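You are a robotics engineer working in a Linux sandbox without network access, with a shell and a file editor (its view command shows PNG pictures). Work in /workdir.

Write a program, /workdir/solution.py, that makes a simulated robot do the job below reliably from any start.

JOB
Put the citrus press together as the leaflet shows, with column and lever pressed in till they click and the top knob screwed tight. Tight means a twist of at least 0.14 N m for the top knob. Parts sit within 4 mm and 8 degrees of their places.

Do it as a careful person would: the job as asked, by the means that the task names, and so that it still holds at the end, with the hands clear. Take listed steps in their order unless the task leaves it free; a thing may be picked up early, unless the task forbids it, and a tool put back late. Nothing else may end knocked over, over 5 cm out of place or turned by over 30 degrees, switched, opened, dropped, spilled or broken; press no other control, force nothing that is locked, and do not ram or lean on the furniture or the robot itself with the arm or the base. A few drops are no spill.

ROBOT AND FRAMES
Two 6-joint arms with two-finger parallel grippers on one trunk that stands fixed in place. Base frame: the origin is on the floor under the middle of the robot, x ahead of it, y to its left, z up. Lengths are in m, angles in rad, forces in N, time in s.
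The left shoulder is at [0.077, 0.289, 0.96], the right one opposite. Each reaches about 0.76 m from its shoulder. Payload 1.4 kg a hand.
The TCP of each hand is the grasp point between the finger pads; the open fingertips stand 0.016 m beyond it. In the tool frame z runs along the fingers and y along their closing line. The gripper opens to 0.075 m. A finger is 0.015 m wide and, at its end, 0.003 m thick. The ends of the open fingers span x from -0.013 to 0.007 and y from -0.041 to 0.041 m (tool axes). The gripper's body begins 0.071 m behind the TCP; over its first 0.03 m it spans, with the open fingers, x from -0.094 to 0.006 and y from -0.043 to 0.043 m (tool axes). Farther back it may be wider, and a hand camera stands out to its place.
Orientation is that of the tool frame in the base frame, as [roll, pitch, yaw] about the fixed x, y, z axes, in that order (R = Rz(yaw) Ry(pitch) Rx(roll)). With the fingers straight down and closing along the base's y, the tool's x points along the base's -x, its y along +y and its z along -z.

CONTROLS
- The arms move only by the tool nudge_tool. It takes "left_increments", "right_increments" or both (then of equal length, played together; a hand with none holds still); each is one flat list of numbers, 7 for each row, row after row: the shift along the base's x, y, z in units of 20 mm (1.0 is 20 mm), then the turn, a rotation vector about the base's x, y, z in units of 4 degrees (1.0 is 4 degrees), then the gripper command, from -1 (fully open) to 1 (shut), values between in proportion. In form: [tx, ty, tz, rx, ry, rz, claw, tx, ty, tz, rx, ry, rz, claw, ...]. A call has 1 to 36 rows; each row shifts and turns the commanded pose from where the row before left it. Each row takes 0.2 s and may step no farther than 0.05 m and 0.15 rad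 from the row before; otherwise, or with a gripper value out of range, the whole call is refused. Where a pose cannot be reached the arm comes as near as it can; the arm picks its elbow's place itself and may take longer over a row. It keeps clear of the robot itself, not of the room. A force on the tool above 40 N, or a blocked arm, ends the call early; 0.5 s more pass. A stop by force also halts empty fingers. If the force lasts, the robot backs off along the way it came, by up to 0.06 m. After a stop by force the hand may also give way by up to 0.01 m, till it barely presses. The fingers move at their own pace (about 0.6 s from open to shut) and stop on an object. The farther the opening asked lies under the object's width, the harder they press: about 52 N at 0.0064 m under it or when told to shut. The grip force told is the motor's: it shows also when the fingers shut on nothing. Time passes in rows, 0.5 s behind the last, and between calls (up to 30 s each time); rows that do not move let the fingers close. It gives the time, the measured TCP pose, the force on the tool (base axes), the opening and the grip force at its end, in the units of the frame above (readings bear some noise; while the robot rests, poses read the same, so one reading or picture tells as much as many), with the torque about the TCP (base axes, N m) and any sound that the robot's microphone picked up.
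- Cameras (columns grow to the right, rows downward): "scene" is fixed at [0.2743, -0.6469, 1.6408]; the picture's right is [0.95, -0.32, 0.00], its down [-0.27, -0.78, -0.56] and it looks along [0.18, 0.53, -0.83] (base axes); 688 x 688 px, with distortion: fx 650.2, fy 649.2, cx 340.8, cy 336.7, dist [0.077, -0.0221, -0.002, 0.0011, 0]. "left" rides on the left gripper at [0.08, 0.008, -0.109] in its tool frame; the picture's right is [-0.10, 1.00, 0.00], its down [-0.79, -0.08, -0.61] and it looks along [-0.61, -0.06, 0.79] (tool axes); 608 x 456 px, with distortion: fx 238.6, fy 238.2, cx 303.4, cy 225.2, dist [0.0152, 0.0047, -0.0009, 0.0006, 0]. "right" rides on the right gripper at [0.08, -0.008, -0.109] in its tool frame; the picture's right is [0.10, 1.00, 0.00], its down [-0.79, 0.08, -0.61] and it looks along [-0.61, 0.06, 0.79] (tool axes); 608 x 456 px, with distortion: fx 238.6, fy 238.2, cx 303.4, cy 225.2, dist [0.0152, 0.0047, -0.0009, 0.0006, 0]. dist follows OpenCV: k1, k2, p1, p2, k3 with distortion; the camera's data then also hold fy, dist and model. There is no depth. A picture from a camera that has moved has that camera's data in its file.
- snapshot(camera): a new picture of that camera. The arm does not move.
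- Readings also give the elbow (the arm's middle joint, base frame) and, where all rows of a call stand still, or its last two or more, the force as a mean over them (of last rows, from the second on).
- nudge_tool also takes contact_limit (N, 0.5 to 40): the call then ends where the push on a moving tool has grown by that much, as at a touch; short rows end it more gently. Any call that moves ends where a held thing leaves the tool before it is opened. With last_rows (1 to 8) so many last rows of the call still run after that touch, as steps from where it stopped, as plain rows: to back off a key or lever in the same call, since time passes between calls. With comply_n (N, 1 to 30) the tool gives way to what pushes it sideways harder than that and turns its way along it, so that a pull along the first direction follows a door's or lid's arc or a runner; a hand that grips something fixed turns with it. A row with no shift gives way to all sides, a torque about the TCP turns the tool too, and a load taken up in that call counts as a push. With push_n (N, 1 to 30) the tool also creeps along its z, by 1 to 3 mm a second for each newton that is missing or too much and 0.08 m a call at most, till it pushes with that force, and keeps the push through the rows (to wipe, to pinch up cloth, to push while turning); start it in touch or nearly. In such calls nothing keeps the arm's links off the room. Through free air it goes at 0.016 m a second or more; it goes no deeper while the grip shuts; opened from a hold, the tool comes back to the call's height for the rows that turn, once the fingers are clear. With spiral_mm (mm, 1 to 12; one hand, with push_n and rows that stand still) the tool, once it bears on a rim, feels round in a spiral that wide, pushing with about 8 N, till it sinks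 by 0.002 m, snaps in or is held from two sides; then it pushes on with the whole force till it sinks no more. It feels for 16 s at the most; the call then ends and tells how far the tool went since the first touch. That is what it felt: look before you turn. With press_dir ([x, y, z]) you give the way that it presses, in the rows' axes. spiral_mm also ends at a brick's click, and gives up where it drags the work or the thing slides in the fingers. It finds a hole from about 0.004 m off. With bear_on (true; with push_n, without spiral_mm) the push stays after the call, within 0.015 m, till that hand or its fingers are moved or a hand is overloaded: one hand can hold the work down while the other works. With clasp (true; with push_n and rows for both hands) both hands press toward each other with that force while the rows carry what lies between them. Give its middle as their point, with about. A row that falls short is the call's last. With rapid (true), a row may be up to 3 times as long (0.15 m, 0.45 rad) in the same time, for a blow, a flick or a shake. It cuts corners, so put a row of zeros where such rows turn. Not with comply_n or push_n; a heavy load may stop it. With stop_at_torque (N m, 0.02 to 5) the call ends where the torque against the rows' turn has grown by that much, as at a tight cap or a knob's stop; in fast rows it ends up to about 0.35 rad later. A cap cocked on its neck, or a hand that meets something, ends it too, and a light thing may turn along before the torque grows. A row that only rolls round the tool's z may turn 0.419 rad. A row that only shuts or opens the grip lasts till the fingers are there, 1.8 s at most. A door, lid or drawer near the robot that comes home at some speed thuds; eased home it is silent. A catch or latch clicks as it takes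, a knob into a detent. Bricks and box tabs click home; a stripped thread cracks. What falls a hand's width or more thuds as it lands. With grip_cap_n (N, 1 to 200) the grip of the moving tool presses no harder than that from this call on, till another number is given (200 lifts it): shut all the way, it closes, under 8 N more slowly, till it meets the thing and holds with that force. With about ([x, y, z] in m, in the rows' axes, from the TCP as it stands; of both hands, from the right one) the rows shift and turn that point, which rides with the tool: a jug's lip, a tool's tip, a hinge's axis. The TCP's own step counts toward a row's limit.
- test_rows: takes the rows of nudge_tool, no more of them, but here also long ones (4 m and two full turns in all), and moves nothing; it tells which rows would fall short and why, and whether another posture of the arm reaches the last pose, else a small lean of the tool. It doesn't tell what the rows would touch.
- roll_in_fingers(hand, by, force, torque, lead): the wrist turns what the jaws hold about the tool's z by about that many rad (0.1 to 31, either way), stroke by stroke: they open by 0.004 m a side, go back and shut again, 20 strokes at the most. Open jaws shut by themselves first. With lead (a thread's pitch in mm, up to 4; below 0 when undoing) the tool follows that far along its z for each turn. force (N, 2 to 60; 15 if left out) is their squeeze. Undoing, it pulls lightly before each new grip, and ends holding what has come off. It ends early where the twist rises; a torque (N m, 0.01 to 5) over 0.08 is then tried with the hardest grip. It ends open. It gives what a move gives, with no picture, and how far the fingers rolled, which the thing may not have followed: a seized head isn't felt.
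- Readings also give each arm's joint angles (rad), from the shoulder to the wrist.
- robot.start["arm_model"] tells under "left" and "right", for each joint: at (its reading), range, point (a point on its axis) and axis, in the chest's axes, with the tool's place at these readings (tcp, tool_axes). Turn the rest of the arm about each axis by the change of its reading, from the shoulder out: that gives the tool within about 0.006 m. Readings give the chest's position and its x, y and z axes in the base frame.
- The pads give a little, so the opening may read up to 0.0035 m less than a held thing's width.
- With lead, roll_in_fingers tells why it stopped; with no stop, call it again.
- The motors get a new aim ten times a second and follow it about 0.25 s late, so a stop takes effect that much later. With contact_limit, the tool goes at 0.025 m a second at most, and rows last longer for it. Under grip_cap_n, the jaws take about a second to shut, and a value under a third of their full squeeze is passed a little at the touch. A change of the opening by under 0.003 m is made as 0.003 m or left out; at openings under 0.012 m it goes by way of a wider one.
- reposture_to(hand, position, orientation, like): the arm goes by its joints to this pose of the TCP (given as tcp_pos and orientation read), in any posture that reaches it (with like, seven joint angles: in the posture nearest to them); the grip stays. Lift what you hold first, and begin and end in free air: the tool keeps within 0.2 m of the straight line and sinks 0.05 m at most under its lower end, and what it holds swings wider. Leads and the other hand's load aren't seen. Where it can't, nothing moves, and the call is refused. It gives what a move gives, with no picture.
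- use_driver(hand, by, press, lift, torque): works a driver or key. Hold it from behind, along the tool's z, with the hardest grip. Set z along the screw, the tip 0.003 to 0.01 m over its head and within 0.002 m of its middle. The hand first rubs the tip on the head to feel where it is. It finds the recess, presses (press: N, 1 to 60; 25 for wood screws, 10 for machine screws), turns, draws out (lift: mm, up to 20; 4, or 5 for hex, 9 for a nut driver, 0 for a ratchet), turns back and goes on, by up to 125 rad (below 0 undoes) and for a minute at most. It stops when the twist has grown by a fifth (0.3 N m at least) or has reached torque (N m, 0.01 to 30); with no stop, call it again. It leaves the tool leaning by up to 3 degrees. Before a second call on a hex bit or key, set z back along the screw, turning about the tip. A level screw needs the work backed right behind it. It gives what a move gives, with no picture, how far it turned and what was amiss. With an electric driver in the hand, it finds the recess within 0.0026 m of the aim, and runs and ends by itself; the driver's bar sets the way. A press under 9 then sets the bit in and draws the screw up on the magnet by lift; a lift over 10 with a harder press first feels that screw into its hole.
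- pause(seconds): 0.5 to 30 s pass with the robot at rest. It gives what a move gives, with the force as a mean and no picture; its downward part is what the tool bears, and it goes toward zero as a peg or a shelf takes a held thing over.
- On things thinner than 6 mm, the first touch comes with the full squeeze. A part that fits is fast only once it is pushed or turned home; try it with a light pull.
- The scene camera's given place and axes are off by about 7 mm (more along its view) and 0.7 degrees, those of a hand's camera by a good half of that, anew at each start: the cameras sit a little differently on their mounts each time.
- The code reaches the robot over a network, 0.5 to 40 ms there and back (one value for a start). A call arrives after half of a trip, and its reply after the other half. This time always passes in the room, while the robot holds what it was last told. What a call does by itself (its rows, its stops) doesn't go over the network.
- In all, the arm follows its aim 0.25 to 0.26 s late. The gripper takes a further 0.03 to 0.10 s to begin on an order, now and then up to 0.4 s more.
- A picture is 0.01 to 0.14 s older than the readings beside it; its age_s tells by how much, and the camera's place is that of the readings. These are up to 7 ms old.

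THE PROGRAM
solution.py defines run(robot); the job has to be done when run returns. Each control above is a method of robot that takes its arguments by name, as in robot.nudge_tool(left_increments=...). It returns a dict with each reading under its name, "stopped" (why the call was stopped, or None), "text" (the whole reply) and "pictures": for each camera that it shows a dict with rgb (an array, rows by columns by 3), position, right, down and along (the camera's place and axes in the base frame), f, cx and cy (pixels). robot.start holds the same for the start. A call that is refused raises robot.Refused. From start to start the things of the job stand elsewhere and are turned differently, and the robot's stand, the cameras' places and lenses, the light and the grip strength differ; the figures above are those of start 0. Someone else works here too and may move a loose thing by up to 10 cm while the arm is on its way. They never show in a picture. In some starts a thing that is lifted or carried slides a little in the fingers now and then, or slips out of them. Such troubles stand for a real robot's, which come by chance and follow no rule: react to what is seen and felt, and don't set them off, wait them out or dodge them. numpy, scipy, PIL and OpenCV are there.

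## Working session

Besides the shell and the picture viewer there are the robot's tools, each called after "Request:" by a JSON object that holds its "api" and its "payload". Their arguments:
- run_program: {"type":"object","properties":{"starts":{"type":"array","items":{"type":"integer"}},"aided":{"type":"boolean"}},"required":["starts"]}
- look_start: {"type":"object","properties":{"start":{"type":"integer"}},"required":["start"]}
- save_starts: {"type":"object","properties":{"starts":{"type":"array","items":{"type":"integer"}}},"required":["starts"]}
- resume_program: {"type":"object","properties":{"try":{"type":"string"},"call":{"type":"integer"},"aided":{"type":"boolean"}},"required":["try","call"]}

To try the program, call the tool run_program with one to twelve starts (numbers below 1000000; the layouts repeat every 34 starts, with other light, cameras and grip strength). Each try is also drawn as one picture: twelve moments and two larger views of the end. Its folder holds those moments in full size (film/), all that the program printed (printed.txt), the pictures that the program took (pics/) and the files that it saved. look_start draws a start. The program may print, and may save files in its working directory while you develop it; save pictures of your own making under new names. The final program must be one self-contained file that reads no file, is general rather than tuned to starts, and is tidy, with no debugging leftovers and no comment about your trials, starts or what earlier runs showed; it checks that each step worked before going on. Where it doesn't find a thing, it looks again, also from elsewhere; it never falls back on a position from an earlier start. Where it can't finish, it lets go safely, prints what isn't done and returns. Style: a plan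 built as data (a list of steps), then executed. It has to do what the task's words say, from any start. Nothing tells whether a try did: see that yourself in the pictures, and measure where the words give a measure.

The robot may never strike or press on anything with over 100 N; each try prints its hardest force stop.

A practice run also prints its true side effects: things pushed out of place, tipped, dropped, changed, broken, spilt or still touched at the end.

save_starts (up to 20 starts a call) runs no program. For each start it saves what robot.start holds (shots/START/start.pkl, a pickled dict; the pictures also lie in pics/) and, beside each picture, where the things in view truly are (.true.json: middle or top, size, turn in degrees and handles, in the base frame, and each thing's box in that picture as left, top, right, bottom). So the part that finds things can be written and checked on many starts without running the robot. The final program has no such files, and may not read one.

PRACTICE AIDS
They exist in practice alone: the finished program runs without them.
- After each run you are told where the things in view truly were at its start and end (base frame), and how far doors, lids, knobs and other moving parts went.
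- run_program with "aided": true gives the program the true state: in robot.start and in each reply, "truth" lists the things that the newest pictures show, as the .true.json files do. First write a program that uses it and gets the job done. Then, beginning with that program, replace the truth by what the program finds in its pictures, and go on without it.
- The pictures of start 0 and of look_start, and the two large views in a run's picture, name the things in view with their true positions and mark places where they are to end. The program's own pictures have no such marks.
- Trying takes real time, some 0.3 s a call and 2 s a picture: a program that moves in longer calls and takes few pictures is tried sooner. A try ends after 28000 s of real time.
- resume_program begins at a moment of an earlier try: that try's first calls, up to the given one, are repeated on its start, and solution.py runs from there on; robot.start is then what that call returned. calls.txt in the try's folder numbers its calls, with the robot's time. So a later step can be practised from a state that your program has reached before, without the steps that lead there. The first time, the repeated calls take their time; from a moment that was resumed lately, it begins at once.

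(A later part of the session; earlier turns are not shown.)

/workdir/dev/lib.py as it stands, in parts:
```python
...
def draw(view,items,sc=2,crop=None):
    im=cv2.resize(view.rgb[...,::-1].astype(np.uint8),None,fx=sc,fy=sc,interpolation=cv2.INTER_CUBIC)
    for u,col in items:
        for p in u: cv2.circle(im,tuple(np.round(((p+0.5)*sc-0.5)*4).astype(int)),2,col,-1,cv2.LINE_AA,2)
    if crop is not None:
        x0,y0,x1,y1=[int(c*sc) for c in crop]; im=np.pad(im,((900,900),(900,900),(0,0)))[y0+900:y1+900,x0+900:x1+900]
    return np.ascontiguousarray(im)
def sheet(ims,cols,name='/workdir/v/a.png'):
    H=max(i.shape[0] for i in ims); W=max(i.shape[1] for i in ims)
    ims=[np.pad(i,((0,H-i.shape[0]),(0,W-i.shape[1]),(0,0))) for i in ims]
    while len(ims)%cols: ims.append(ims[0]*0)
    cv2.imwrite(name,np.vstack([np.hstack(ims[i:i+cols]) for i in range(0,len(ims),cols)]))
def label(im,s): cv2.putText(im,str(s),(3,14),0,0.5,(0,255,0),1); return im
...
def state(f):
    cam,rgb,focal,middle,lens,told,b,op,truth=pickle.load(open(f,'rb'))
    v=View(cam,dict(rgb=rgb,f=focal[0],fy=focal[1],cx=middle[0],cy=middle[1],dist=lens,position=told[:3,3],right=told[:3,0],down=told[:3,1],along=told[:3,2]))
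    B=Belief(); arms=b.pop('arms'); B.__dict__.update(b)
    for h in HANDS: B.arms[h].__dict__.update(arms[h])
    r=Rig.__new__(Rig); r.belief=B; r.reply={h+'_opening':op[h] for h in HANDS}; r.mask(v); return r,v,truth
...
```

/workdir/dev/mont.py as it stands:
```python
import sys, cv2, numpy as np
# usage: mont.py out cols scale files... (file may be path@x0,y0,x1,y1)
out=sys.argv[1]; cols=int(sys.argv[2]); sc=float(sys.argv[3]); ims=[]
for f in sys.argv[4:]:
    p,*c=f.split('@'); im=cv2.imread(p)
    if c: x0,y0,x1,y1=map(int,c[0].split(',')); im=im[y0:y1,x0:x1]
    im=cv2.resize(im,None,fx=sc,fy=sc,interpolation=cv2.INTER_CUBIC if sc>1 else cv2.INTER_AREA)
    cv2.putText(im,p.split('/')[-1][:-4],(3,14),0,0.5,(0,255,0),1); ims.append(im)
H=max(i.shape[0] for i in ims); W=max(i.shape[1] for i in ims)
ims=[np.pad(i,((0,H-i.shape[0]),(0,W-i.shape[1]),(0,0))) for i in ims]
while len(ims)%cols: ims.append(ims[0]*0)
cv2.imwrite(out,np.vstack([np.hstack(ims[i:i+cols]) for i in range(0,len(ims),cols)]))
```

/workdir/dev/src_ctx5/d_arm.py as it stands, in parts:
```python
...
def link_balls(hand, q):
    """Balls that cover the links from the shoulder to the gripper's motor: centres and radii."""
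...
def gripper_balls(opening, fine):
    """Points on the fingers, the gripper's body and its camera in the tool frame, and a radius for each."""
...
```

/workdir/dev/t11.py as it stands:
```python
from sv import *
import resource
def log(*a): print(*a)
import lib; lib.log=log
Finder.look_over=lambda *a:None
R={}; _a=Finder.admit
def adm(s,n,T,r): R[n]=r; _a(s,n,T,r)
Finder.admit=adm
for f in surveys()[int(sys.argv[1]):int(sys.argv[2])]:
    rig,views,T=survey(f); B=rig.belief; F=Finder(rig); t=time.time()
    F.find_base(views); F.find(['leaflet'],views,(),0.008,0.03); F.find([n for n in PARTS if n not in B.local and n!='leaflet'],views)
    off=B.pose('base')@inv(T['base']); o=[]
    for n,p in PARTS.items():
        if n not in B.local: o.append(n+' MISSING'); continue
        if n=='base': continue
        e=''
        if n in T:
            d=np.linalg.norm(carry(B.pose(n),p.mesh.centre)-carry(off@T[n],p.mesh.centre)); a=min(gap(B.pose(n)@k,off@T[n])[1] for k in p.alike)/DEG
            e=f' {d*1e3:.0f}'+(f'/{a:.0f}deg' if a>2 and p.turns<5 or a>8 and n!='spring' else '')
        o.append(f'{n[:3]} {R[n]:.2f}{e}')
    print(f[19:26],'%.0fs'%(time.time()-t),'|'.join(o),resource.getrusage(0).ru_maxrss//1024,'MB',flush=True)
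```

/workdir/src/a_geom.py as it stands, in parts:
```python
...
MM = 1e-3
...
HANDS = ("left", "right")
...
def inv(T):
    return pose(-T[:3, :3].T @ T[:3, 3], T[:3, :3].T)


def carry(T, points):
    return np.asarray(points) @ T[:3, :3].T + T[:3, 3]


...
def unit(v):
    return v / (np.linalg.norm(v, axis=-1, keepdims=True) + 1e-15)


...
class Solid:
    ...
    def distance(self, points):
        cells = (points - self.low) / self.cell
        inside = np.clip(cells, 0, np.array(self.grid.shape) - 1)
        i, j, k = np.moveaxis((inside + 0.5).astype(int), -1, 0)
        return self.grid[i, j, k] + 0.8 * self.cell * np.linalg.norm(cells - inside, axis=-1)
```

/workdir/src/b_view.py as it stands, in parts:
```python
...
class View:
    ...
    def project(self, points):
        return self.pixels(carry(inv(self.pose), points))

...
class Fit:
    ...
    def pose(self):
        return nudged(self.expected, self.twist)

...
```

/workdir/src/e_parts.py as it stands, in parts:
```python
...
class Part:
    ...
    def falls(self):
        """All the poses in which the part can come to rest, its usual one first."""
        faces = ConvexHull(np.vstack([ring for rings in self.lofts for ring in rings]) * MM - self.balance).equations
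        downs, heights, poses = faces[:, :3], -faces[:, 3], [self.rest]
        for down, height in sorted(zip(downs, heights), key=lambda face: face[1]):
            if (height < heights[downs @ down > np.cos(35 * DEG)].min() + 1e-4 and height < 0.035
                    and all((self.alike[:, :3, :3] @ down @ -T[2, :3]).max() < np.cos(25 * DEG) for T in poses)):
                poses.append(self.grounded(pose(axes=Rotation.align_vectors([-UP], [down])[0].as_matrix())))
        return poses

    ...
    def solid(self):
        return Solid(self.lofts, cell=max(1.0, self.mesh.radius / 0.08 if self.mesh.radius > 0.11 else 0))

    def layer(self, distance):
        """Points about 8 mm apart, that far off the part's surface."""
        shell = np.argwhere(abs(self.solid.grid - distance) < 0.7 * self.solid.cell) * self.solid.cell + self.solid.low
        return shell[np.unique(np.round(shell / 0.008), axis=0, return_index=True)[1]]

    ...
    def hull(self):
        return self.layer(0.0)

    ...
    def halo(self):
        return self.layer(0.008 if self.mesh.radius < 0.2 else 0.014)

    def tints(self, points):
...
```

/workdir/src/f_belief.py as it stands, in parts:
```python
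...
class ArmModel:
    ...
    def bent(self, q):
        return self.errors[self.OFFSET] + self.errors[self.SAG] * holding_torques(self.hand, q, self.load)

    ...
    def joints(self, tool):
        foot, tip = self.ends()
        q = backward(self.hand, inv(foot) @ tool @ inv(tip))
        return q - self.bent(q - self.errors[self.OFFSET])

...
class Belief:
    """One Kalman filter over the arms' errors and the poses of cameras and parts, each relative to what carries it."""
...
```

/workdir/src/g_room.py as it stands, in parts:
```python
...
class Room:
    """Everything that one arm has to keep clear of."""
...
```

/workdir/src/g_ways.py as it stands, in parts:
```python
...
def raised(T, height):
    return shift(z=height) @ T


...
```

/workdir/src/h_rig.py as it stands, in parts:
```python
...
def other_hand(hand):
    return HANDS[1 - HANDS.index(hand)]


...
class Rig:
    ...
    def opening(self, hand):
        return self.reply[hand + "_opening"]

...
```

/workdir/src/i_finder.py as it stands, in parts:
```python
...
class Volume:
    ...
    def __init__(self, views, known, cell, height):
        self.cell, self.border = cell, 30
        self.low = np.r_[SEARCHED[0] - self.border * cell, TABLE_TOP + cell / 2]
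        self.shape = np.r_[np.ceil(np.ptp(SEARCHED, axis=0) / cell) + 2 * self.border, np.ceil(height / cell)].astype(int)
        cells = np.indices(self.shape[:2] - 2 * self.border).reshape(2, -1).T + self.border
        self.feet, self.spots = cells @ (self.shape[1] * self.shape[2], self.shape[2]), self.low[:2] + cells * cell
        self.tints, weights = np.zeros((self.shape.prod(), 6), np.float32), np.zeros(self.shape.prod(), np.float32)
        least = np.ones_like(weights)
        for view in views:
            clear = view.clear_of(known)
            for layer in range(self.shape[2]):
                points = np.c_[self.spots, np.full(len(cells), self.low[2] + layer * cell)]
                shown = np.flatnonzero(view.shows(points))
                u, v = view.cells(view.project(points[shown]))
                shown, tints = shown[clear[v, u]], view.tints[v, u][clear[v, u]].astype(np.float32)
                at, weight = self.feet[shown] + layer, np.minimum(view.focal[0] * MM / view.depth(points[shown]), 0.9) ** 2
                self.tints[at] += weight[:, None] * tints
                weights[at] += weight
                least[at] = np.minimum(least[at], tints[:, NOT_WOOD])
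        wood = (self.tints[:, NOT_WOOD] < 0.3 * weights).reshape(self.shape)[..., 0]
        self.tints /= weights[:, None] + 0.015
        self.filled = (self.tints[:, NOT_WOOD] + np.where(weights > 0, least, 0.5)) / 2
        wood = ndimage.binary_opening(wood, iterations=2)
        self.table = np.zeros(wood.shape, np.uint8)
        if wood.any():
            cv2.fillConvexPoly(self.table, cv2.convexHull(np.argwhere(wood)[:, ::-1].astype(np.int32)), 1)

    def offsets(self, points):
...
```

View /workdir/v/a.png

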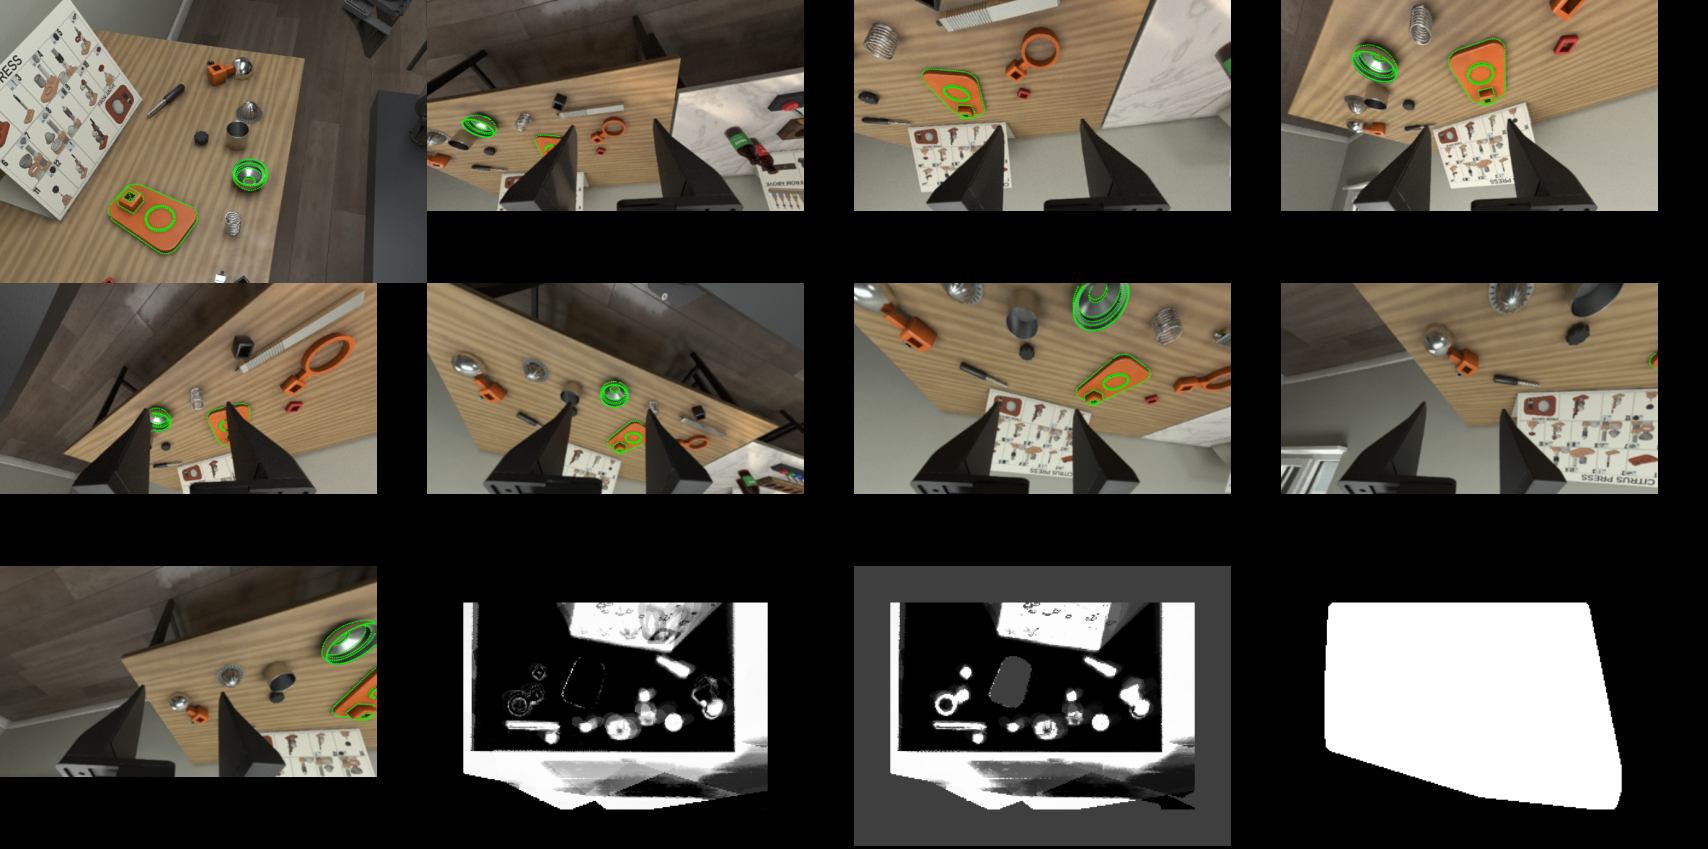

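```bash
cd /workdir && python - <<'EOF'
def sub(f,a,b,n=1):
    s=open(f).read(); assert s.count(a)>=1,(f,a); open(f,'w').write(s.replace(a,b) if n==0 else s.replace(a,b,n))
sub('src/i_finder.py','''        wood = ndimage.binary_opening(wood, iterations=2)
        self.table = np.zeros(wood.shape, np.uint8)
        if wood.any():
            cv2.fillConvexPoly(self.table, cv2.convexHull(np.argwhere(wood)[:, ::-1].astype(np.int32)), 1)
''','''        patches, count = ndimage.label(ndimage.binary_opening(wood, iterations=2))
        self.table = np.zeros(wood.shape, np.uint8)
        if count:
            top = np.argwhere(patches == np.bincount(patches[patches > 0]).argmax())
            cv2.fillConvexPoly(self.table, cv2.convexHull(top[:, ::-1].astype(np.int32)), 1)
''')
sub('src/e_parts.py','''        return self.layer(0.008 if self.mesh.radius < 0.2 else 0.014)
''','''        """Points around the part, but for those in a round part's hollow."""
        points = self.layer(0.008 if self.mesh.radius < 0.2 else 0.014)
        return points[(points @ self.wrapping[:, :3].T + self.wrapping[:, 3]).max(1) > 0.004] if self.turns > 4 else points

    @cached_property
    def wrapping(self):
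        """The planes of the convex hull."""
        return ConvexHull(np.vstack([ring for rings in self.lofts for ring in rings]) * MM).equations
''')
sub('src/e_parts.py','''        faces = ConvexHull(np.vstack([ring for rings in self.lofts for ring in rings]) * MM - self.balance).equations
        downs, heights, poses = faces[:, :3], -faces[:, 3], [self.rest]
''','''        downs, heights, poses = self.wrapping[:, :3], -self.wrapping @ np.r_[self.balance, 1], [self.rest]
''')
EOF
cd dev; (python t11.py 0 6 > /tmp/a.txt &  python t11.py 6 12 > /tmp/b.txt; wait); grep -v stud /tmp/a.txt /tmp/b.txt | cut -c12-; cd ..; dev/lg 034_start3 "== funnel" 75
```

```text
tart102 48s col 0.99 1|cup 1.01 2|spa 1.07 1|rin 1.12 0|fun 1.04 1|str 1.09 2|spr 0.96 1|hea 0.97 2|buf 1.15 1|kno 1.03 0|lev 1.03 1|lea 1.17 489 MB
tart103 42s col 1.01 2|cup 0.98 2|spa 1.08 2|rin 1.13 2|fun 1.00 1|str 1.07 2|spr 0.91 2|hea 1.02 4|buf 1.11 2|kno 1.05 0|lev 1.05 3|lea 1.11 489 MB
tart106 48s col 0.99 2|cup 1.02 4|spa 1.05 2|rin 1.17 3|fun 1.06 1|str 0.92 4|spr 0.99 1|hea 0.97 2|buf 1.15 0|kno 1.01 2|lev 1.09 3|lea 1.19 11 489 MB
tart108 48s col 0.95 3|cup 0.96 1|spa 1.01 0|rin 1.11 0|fun 0.98 1|str 0.95 1|spr 0.86 1|hea 0.97 1|buf 1.14 1|kno 1.04 3|lev 0.97 1|lea 1.15 6 489 MB
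tart111 52s col 0.98 1|cup 1.01 2|spa 1.09 1|rin 1.22 2|fun 1.06 0|str 1.06 1|spr 0.90 2|hea 1.04 0|buf 1.10 2|kno 1.09 2|lev 1.00 1|lea 1.20 6 497 MB
tart113 65s col 0.93 0|cup 1.03 1|spa 1.03 1|rin 1.16 0|fun 1.02 1|str 0.96 1|spr 0.92 1|hea 1.02 1|buf 1.10 1|kno 0.98 0|lev 1.00 0|lea 1.13 6 497 MB
tart115 59s col 0.88 2|cup 0.97 2|spa 1.11 2|rin 1.13 2|fun 1.03 2|str 1.04 2|spr 0.78 1|hea 1.01 2|buf 1.18 1|kno 1.06 1|lev 1.06 1|lea 1.19 7 497 MB
tart117 53s col 0.89 1|cup 0.97 1|spa 1.00 1|rin 1.20 1|fun 0.98 2|str 0.98 3|spr 0.87 3|hea 0.94 2|buf 1.08 0|kno 0.88 1|lev 0.93 4|lea 1.18 10 497 MB
tart120 57s col 0.96 3|cup 0.95 1|spa 1.03 1|rin 1.09 1|fun 1.00 1|str 1.11 2|spr 0.93 1|hea 0.93 2|buf 1.07 1|kno 1.06 0|lev 1.08 1|lea 0.92 6 497 MB
tart123 46s col 1.03 3|cup 1.01 3|spa 1.09 2|rin 1.18 2|fun 1.05 3|str 0.97 4|spr 1.08 1|hea 0.98 3|buf 1.07 2|kno 1.10 2|lev 0.98 3|lea 1.13 497 MB
tart127 77s col 0.93 2|cup 0.92 1|spa 1.01 1|rin 1.08 2|fun 0.93 2|str 1.09 3|spr 0.85 3|hea 0.87 2|buf 1.14 1|kno 1.18 1|lev 0.90 2|lea 1.07 10 497 MB
tart131 47s col 1.00 2|cup 0.91 2|spa 1.05 2|rin 1.17 1|fun 0.93 2|str 0.87 4|spr 1.00 3|hea 0.94 3|buf 1.12 0|kno 1.01 2|lev 0.90 3|lea 1.10 497 MB
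 282.4 ===== funnel
 282.4 best funnel right cost 1.5 final True w 2 at [38.9 0. 49. ] pick (45, 20) place (12, 23) [414.6 -45.6] calls 0
 301.7 settle True [-0.6 -0.4 0.7 -0.3 0. 0. ] bias [-0. -2.5 -5.2 10.2 -0.2 -0.9] calls 3
 303.2 settle True [ 0.2 0.4 0.3 0. 0.2 -0.2] bias [-0. -2.5 -5.2 10.2 -0.2 -0.9] calls 0
 307.0 take funnel opening 2.8 inhand [-0.6 -4.4 -0.9 1.2 -0.5 0.6] F [ 0.6 0. -1.9] dz 5.7 calls 13
 307.0 best funnel right cost 0.8 final True w 2 at [38.3 -4.4 48.1] pick (44, 19) place (43, 23) [414.6 -45.5] calls 0
 317.2 watch True [-134.5 217.8 116.6] calls 1
 319.2 settle True [ 0.1 -0.6 0.7 -0.1 -0.1 0.3] bias [ 0.5 -2.6 -0.9 4. -0.3 -0.8] calls 1
 320.4 z 21 off [ 1. -0.1 21.1 0.1 0. -0. ] F [0.9 1.3 1.1] push 0
 321.3 z 16 off [-3. -1.2 15.9 -0.5 0.5 0.1] F [-0.8 -0.7 1.9] push 2
 322.4 z 0 off [ 0.5 1.1 13.3 0.4 -0.5 -0.1] F [-5.9 -3.6 6.6] push 0
 323.4 z 8 off [ 0.2 -0.6 14.6 0.3 -0.5 -0.1] F [-2.9 -1.1 5.2] push 5
 325.9 z 8 off [ 0.3 -0.8 14.8 0.1 -0.5 -0.1] F [-4.4 -2.7 7.4] push 7
 329.3 z 8 off [ 0.7 0.8 14.9 0.3 -1. -0.1] F [-2.2 -1.8 9.7] push 10
 329.3 SNAG the funnel jams
 336.5 best funnel right cost 0.8 final True w 2 at [38.1 -4.3 48.5] pick (43, 23) place (43, 23) [415.1 -45.4] calls 0
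 343.8 watch True [-132.9 216. 118.5] calls 1
 347.4 settle True [ 0.6 -0.1 0.4 0.1 0.1 -0.2] bias [-0.3 0.7 -4.7 2.2 3.3 -0.1] calls 3
 348.5 z 21 off [ 0.3 -0.3 21.6 -0.1 -0. 0.1] F [4.7 2.6 0.4] push 0
 349.4 z 16 off [-1.9 -0.5 16.7 -0.3 0.4 0.1] F [0. 1.4 1. ] push 2
 350.4 z 16 off [-0.6 -1. 16.2 -0.2 0.2 0.1] F [-2.9 -1.1 5.5] push 3
 352.1 z 16 off [-1.8 0.4 16.3 -0.2 0.3 0.2] F [-0.9 -0.3 4.8] push 3
 354.2 z 16 off [-2.1 -0.4 16.8 -0.5 0.7 0.1] F [-5. -2.8 1.8] push 3
 356.8 z 16 off [-2.2 -0.8 17.4 -0.3 0.9 0.4] F [-3.6 -1.4 3.8] push 4
 360.5 z 16 off [-2.5 -2.3 18.2 -0.6 1.3 0.2] F [-5.2 -2.3 2.5] push 4
 363.1 z 16 off [-2.9 -2.3 18. -0.8 1.5 0.3] F [-7.8 -4.6 7.6] push 6
 367.4 settle True [ 0.8 0.4 -0.6 -0.2 0. 0. ] bias [-1.2 -0.9 -2.4 -0.5 2.3 -1.3] calls 3
 368.4 z 21 off [ 0.4 0.2 20.9 0. -0. 0.1] F [ 1.8 2.5 -0.6] push 0
 369.3 z 16 off [-3.2 -2.5 16.7 -0.5 0.6 0. ] F [-0.7 -1.5 -0.2] push 2
 370.2 z 16 off [-2.7 -1.3 15.5 -0.4 0.5 0.1] F [-3.1 -3.2 3.5] push 3
 371.4 z 0 off [-2.3 -0.1 14.2 -0.2 0.4 0.1] F [-9.1 -7.1 7.8] push 0
 372.3 z 8 off [-2.1 -2.1 15.7 -0.4 0.5 -0. ] F [-3.9 -2.7 6.6] push 5
 374.8 z 8 off [-3.5 -3.3 17.1 -0.7 1.3 0. ] F [-6. -4.7 8.2] push 7
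 378.2 z 8 off [-5.3 -2.2 18.3 -0.9 1.6 0.1] F [-6.9 -4.9 10. ] push 10
 378.2 SNAG the funnel jams
 385.1 by_table funnel right cost 2.5 calls 0
 398.9 settle True [-0.1 -1.7 -1. -0.3 0.2 -0.1] bias [-0.5 2. -1.3 -1. 0. 0.1] calls 1
 403.1 best funnel right cost 1.5 final True w 2 at [38.9 0. 49. ] pick (57, 20) place (42, 22) [415.5 -45.8] calls 0
 410.1 settle True [ 0.5 -0.2 1. 0.1 0.1 0.2] bias [-0.5 2. -1.3 -1. 0. 0.1] calls 0
 411.6 settle True [ 0.2 0.6 0.9 -0. 0.1 0.1] bias [-0.5 2. -1.3 -1. 0. 0.1] calls 0
 413.1 SNAG the fingers did not close on the funnel
 440.7 admit funnel 1.01 [333.7 113.5 761. ] up [0. 0. 1.] calls 0
 440.7 search done calls 0
 440.7 best funnel left cost 1.5 final True w 2 at [38.9 6. 49. ] pick (-40, 45) place (-33, 47) [415.5 -45.8] calls 0
 461.1 settle True [ 0.4 0.6 0.7 -0.2 0.1 0.2] bias [0. 0. 0. 0. 0. 0.] calls 0
 462.7 settle True [0.7 0.5 1. 0. 0.1 0. ] bias [0. 0. 0. 0. 0. 0.] calls 0
 466.0 take funnel opening 3.0 inhand [-0.6 1.7 -0.7 0.6 -0.8 -0.5] F [ 0.4 -0.1 -2. ] dz 4.3 calls 9
 466.0 best funnel left cost 0.7 final True w 2 at [38.3 7.7 48.3] pick (-40, 45) place (-48, 45) [415.6 -45.8] calls 0
 477.0 watch True [-137.5 -151.6 77.5] calls 1
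 479.1 settle True [ 0.1 0.3 -0.7 -0.2 -0. -0.2] bias [ 2. -0.2 0.4 -2.3 -2.4 -1.8] calls 1
 480.0 z 21 off [-0.3 -0.5 21.7 -0.2 -0.2 -0.1] F [-0.2 0. 0.9] push 0
 481.0 z 16 off [-4.9 4.1 13.6 1.2 1.2 0.2] F [-2.1 2.2 -1.1] push 2
 482.2 z 0 off [0.6 0.4 1.1 0.1 0.1 0.1] F [-0.4 0. -0.3] push 0
 483.1 z 0 off [ 1.1 -0.7 0.4 -0.2 -0.3 0. ] F [0.8 0.3 4.1] push 4
 486.1 z 0 off [ 0.5 -1.2 0.1 -0.3 0.1 -0.1] F 
 486.1 DONE funnel off [ 0.5 -1.2 0.1 -0.3 0.1 -0.1]
 488.1 CHECKPOINT funnel 289
 488.1 ===== strainer
 488.1 best strainer right cost 2.2 final True w 49 at [ 0. -4. 26.] pick (17, 35) place (12, 35) [416. -47.] calls 0
 504.4 settle True [-0.3 1.5 1.7 0.1 0.1 0.1] bias [0. 0. 0. 0. 0. 0.] calls 0
 506.5 settle True [ 0.8 0.4 0.7 0.1 -0.1 0. ] bias [-0.1 1. 2. -1.8 -0.7 -0.4] calls 1
 510.4 take strainer opening 47.4 inhand [ 0.2 -1.1 -1.6 -0.4 -0.3 -0.1] F [ 1.4 1.3 -1.9] dz 8.0 calls 11
 510.4 best strainer right cost 0.9 final True w 49 at [ 0.2 -5.1 24.4] pick (17, 34) place (-3, 35) [416.1 -47. ] calls 0
 522.0 watch True [ 26.9 269.6 70.5] calls 1
 524.0 settle True [ 0.3 0.1 0.6 0.1 -0. -0. ] bias [-1.2 -0.1 2. -3. -0.1 -1.1] calls 1
 525.1 z 11 off [ 2. 0.1 12.6 0.3 -0.3 -0.3] F [-3. -1.3 0.9] push 0
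 526.1 z 6 off [ 0.7 2. 12.8 0.4 -0.5 0.1] F [ 1.2 -0.1 2.1] push 2
 527.0 z 6 off [ 1.3 1.5 12.9 0.4 -0.6 -0.1] F [0.2 0.9 3.3] push 3
 528.7 z 6 off [ 1.5 0.8 12.5 0.8 -0.8 -0.1] F [-1.3 -0.4 2.8] push 3
 530.9 z 6 off [ 0.6 1.4 12.5 1. -1. 0. ] F [0.4 0. 1.2] push 3
 533.4 z 6 off [ 1. 0.2 12.5 1.1 -0.9 -0.5] F [0. 0.5 3.1] push 4
 537.2 z 6 off [-3. -1.8 2.4 0.4 0.5 -0.2] F [ 4.7 3.5 -0.8] push 4
 537.9 z 0 off [-0.8 -1.9 0.2 0.4 -0.3 -0.2] F [-3.1 -2.4 0.2] push 0
 538.8 z 0 off [-1.5 -1.3 0.6 0.3 -0.5 0. ] F [0.7 1.2 4.1] push 4
 541.9 z 0 off [-1.5 -1.5 -0. 0.4 -1.6 0.2] F 
```

```bash
cd /workdir && awk '$1>315 && $1<380 && $2=="look"' runs/034_start3/log.txt | cut -c1-150; ls runs/034_start3/o | grep jpg | sed -n '30,52p' | tr '\n' ' '
```

```text
 317.2  look 187 left lea:0.77/0.9 bas:0.74/0.8 rin:0.73/0.8 fun:0.67/0.7 cup:0.68/0.4 col:0.51/0.5 hea:0.58/0.3 spa:0.84/0.2 spr:0.40/0.6 str:0.37/0.
 317.2  look 188 right lea:0.88/0.7 bas:0.59/1.4 fun:0.69/0.7 rin:0.57/0.8 cup:0.55/0.3 str:0.60/0.7 spa:0.74/0.3
 337.7  look 201 right lea:0.88/0.5 bas:0.61/1.4 rin:0.60/0.8 cup:0.56/0.5 str:0.59/0.6 fun:0.71/0.5 spa:0.82/0.2 spr!:0.20/0.4
 343.8  look 204 left lea:0.78/1.2 bas:0.73/0.7 rin:0.73/0.6 fun:0.65/0.4 cup:0.66/0.5 col:0.52/0.4 hea:0.59/0.6 spa:0.84/0.3 spr:0.42/0.6 str:0.35/0.
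 343.8  look 205 right lea:0.90/0.4 bas:0.58/0.7 fun:0.69/0.6 rin:0.59/0.5 cup:0.57/0.4 str:0.60/0.3 spa:0.78/0.1
 364.0  look 218 left lea:0.75/1.3 bas:0.71/0.8 rin:0.71/0.7 fun:0.65/0.5 cup:0.67/0.5 col:0.53/0.4 hea:0.59/0.6 spr:0.41/0.6 spa:0.86/0.4 str!:0.31/0
 364.0  look 219 right lea:0.90/0.2 bas:0.57/1.4 fun:0.70/0.4 rin:0.62/0.7 cup:0.49/0.7 str:0.57/0.5 spa:0.76/0.1
0115_left.jpg 0116_right.jpg 0133_right.jpg 0134_left.jpg 0136_scene.jpg 0140_left.jpg 0142_left.jpg 0146_left.jpg 0148_left.jpg 0151_right.jpg 0152_left.jpg 0166_left.jpg 0167_right.jpg 0169_scene.jpg 0173_right.jpg 0178_right.jpg 0182_right.jpg 0184_right.jpg 0187_left.jpg 0188_right.jpg 0201_right.jpg 0204_left.jpg 0205_right.jpg 
```

```bash
cd /workdir && o=runs/034_start3/o; python dev/mont.py v/a.png 2 0.8 $o/0187_left.jpg@200,0,1100,560 $o/0188_right.jpg@150,0,1050,560 $o/0218_left.jpg@200,0,1100,560 $o/0219_right.jpg@150,0,1050,560; grep -n "funnel" runs/034_start3/log.txt | head -3; ls runs/034_start3/film
```

```text
6:  26.2 admit funnel 1.02 [264.9 -47.1 761. ] up [0. 0. 1.] cpu 0.0 calls 0
133: 282.4 ===== funnel
135: 282.4 best funnel right cost 1.5 final True w 2 at [38.9  0.  49. ] pick (45, 20) place (12, 23) [414.6 -45.6] cpu 2.8 calls 0
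00_0s.png
01_78s.png
02_110s.png
03_165s.png
04_247s.png
05_335s.png
06_488s.png
07_590s.png
08_687s.png
09_811s.png
10_951s.png
11_1068s.png
```

View /workdir/v/a.png

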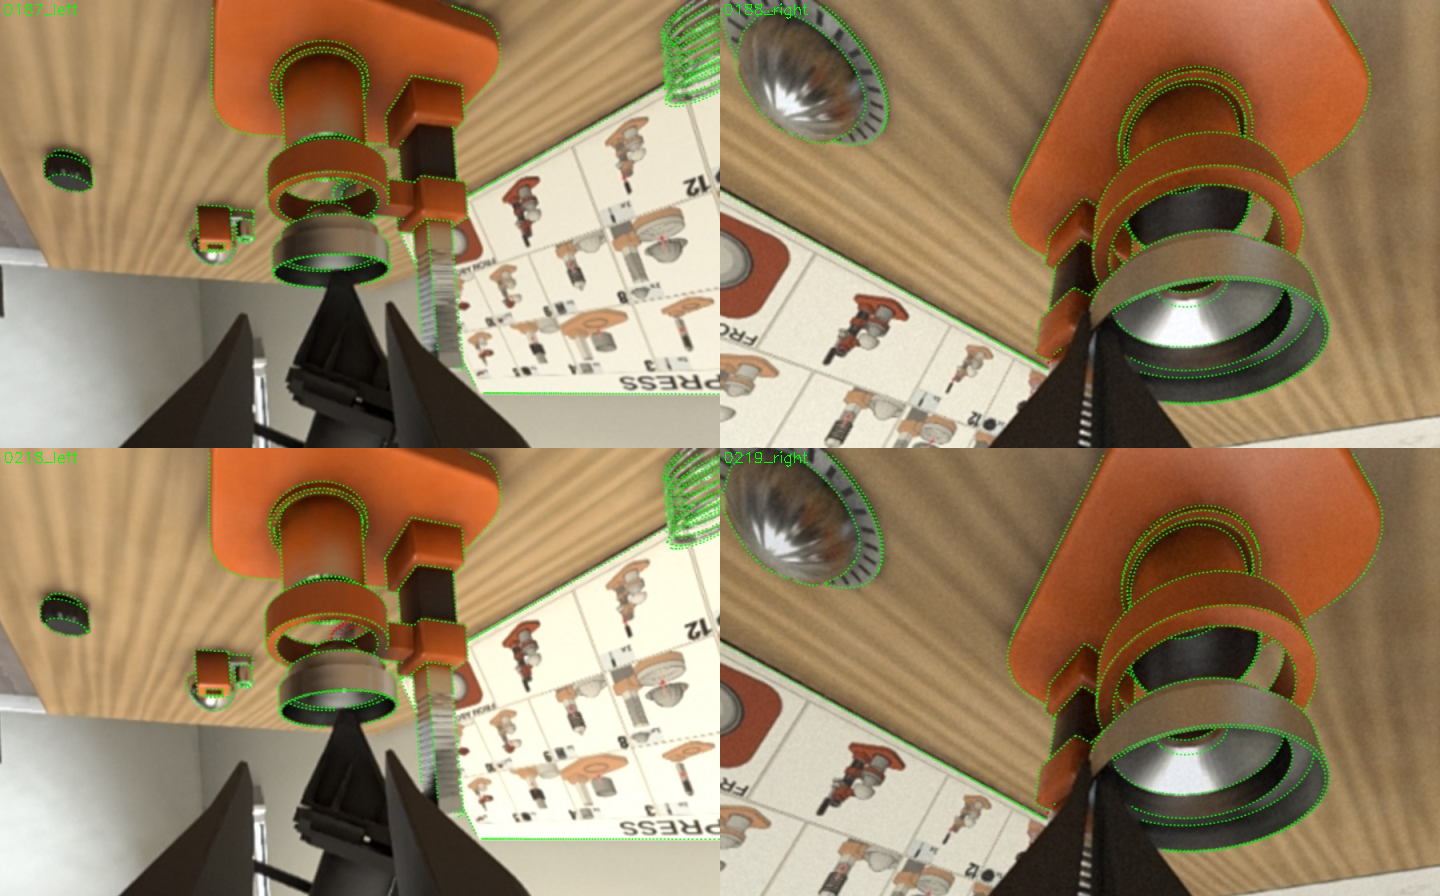

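```bash
cd /workdir/dev && cat > t13.py <<'EOF'
from lib import *
r,v,truth=state(sys.argv[1]); B=r.belief; h=sys.argv[2]; name=sys.argv[3]; dz=float(sys.argv[4])*MM
T=raised(B.pose(h),dz); q=B.arms[h].joints(T); R=Room(B,h,[name])
print('z',raised(B.pose(name),dz)[2,3]-0.74)
pts,rad=gripper_balls(round(r.opening(h),3),True); W=carry(T,pts); links,sz=link_balls(h,q+B.arms[h].bent(q))
for part,P in R.things:
    d=part.solid.distance(carry(inv(P),W))-rad; k=d.argmin(); e=part.solid.distance(carry(inv(P),links))-sz
    if min(d[k],e.min())<0.03: print(part.name,'grip %.1f'%(d[k]*1e3),'at tool',pts[k]*1e3,'part',carry(inv(P),W[k])*1e3,'link',e.argmin(),'%.1f'%(e.min()*1e3))
print('column top in tool',carry(inv(T)@B.pose('column'),[(0,0,0.216),(10e-3,10e-3,0.202),(-10e-3,10e-3,0.202),(10e-3,-10e-3,0.202),(-10e-3,-10e-3,0.202)])*1e3)
print('q',q)
EOF
python t13.py ../runs/034_start3/o/0188_right.pkl right funnel -16;  python t13.py ../runs/034_start3/o/0188_right.pkl right funnel -30; python mont.py ../v/a.png 1 1 ../runs/034_start3/film/05_335s.png
```

```text
z 0.09091598100629616
ring arm grip 20.5 at tool [ 6.8  1.5 16. ] part [ 34.96 -65.59  39.72] link 19 92.5
column grip 14.3 at tool [-73.27  -8.69 -54.  ] part [-16.64  23.4  201.06] link 19 30.6
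column top in tool [[-105.47   -6.81  -56.65]
 [ -96.96    7.34  -45.54]
 [ -87.34   -9.85  -49.01]
 [-112.67   -2.86  -38.52]
 [-103.05  -20.05  -41.99]]
q [ 0.52  0.53  1.57  0.72  0.08 -0.2 ]
z 0.07691598100629615
ring arm grip 6.5 at tool [ 6.8  1.5 16. ] part [ 34.92 -66.16  25.73] link 19 81.3
column grip 7.4 at tool [-86.87  -9.25 -66.  ] part [-12.66  16.63 203.43] link 19 27.0
column top in tool [[-110.92   -7.26  -69.54]
 [-102.41    6.89  -58.43]
 [ -92.79  -10.3   -61.9 ]
 [-118.12   -3.31  -51.41]
 [-108.5   -20.5   -54.88]]
q [ 0.52  0.55  1.6   0.67  0.08 -0.2 ]
```

View /workdir/v/a.png

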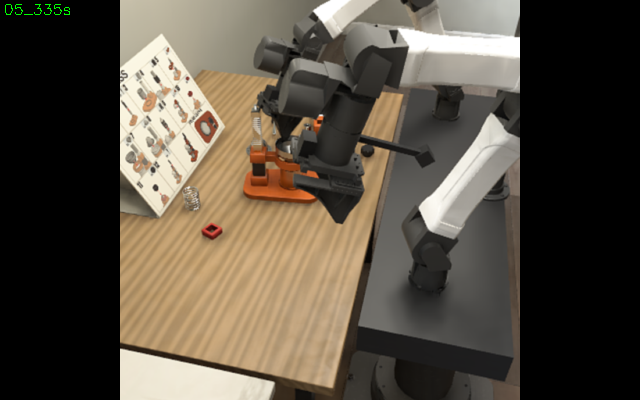

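```bash
cd /workdir/dev && cat > t14.py <<'EOF'
from lib import *
best=[]
for f in sorted(glob.glob('/workdir/runs/034*/o/*_[lr]*.pkl')):
    cam,rgb,focal,middle,lens,told,b,op,truth=pickle.load(open(f,'rb'))
    B=Belief(); arms=b.pop('arms'); B.__dict__.update(b)
    for h in HANDS: B.arms[h].__dict__.update(arms[h])
    o=other_hand(cam); C=B.pose(cam+' camera'); T=B.pose(o); p=carry(T,(-0.07,0,-0.05)); l=carry(inv(C),p); e=carry(inv(T),C[:3,3])-(-0.07,0,-0.05)
    if l[2]>0.05 and abs(l[0]/l[2])<1.0 and -0.8<l[1]/l[2]<0.15 and np.linalg.norm(l)<0.3: best.append((abs(unit(e)[1]),f,e,op[o]))
best.sort(key=lambda x:-x[0]); ims=[]
for s,f,e,op in best[:16:2][:6]:
    r,v,_=state(f); o=other_hand(v.camera); T=r.belief.pose(o); print(f[14:],s,e*1e3,op)
    pts,_=gripper_balls(round(op,3),True); c=v.project(carry(T,(-0.045,0,-0.045)))
    v.rgb=(255*(v.rgb/255.)**0.6).astype(np.uint8)
    ims.append(draw(v,[(v.project(carry(T,pts)),(0,255,0)),(v.project(carry(T,np.array([(-0.087,-0.01,-0.049),(-0.087,0.01,-0.049)]))),(0,0,255))],2.5,(c[0]-110,c[1]-100,c[0]+110,c[1]+100)))
sheet(ims,3)
EOF
python t14.py
```

```text
034_start3/o/0218_left.pkl 0.9996951148695858 [ -7.05 285.72  -0.32] 0.0028
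034_start3/o/0204_left.pkl 0.999047653940709 [-12.21 284.19   2.22] 0.0028
034_start4/o/0274_left.pkl 0.991688132256234 [  2.95 266.69  34.48] 0.047
034_start8/o/0219_left.pkl 0.9874088039815679 [ 35.3  271.04  25.29] 0.047
034_start8/o/0281_left.pkl 0.9836113081292821 [-18.39 268.3   45.61] 0.0157
034_start8/o/0167_right.pkl 0.9804602667721813 [ -38.9  -215.15   18.71] 0.0516
```

View /workdir/v/a.png

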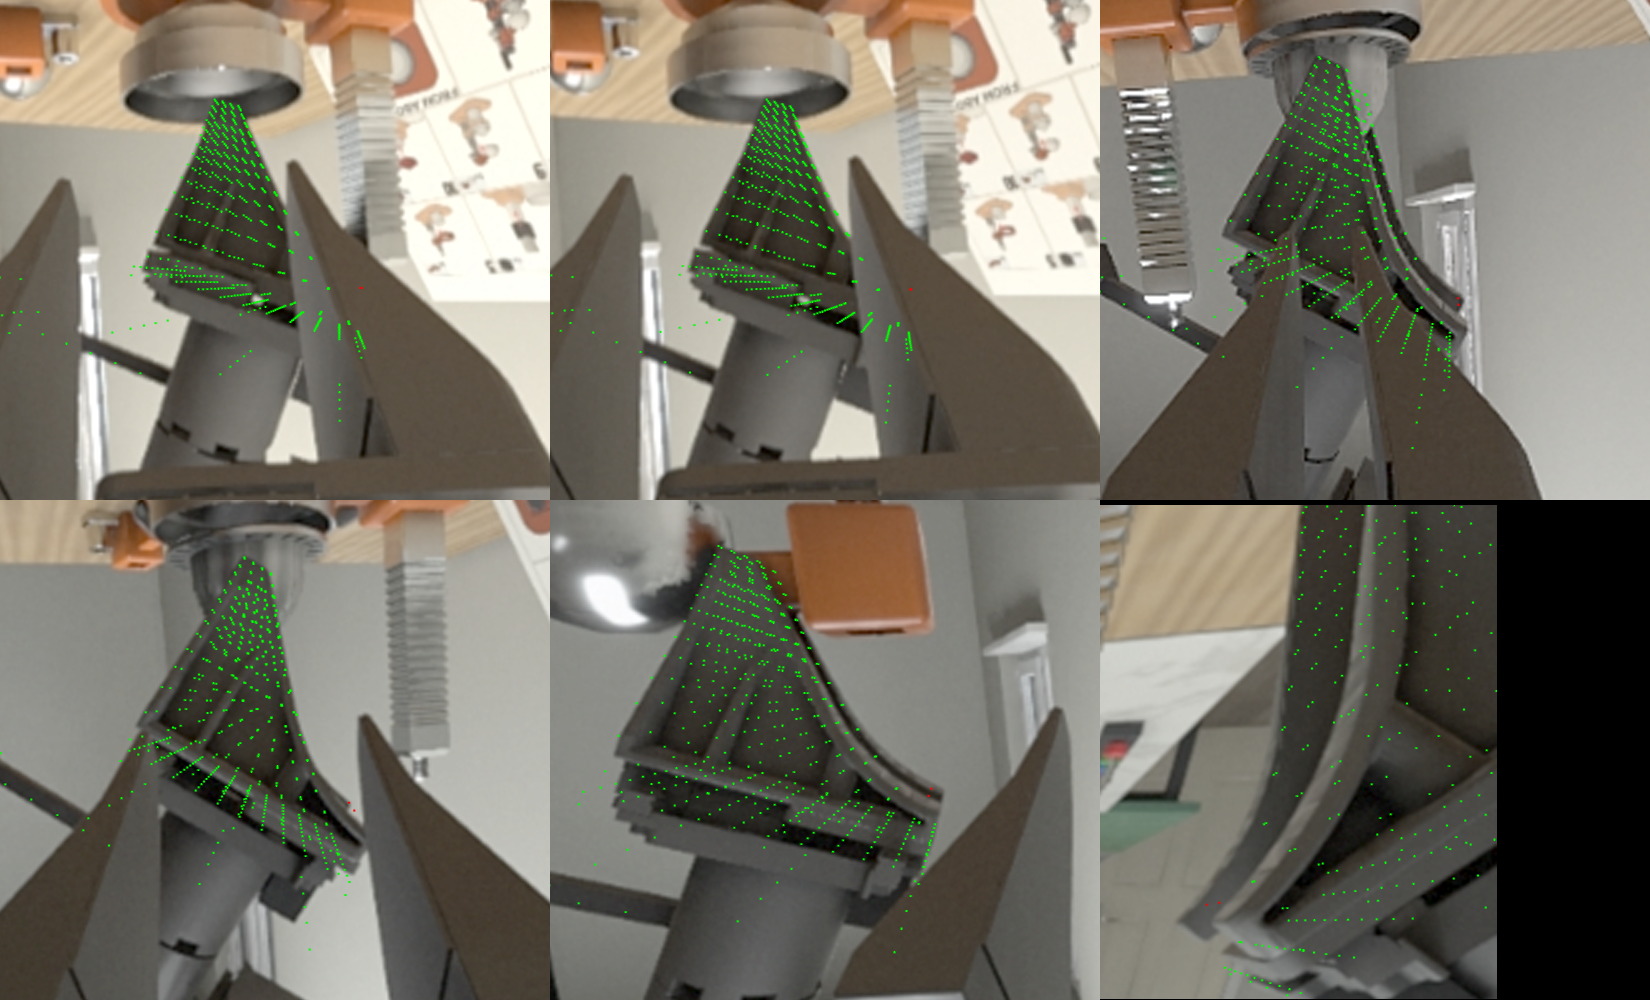

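```bash
cd /workdir/dev && cat > t15.py <<'EOF'
from lib import *
from scipy.optimize import least_squares
r,v,_=state('/workdir/runs/034_start8/o/0281_left.pkl'); T=r.belief.pose('right'); op=r.opening('right'); c=v.project(carry(T,(-0.045,0,-0.045)))
ims=[]
v.rgb=(255*(v.rgb/255.)**0.55).astype(np.uint8)
for y in (op/2+0.004,):
    g=np.array([(x*MM,y,z*MM) for x in range(-100,11,10) for z in range(-130,21,10)])
    ims.append(draw(v,[(v.project(carry(T,g)),(0,255,255)),(v.project(carry(T,np.array([(0,y,0),(-0.05,y,-0.05),(-0.1,y,-0.05),(-0.1,y,-0.1)]))),(0,0,255))],5,(c[0]-100,c[1]-90,c[0]+80,c[1]+100)))
sheet(ims,1)
EOF
python t15.py
```

```text
(no output)
```

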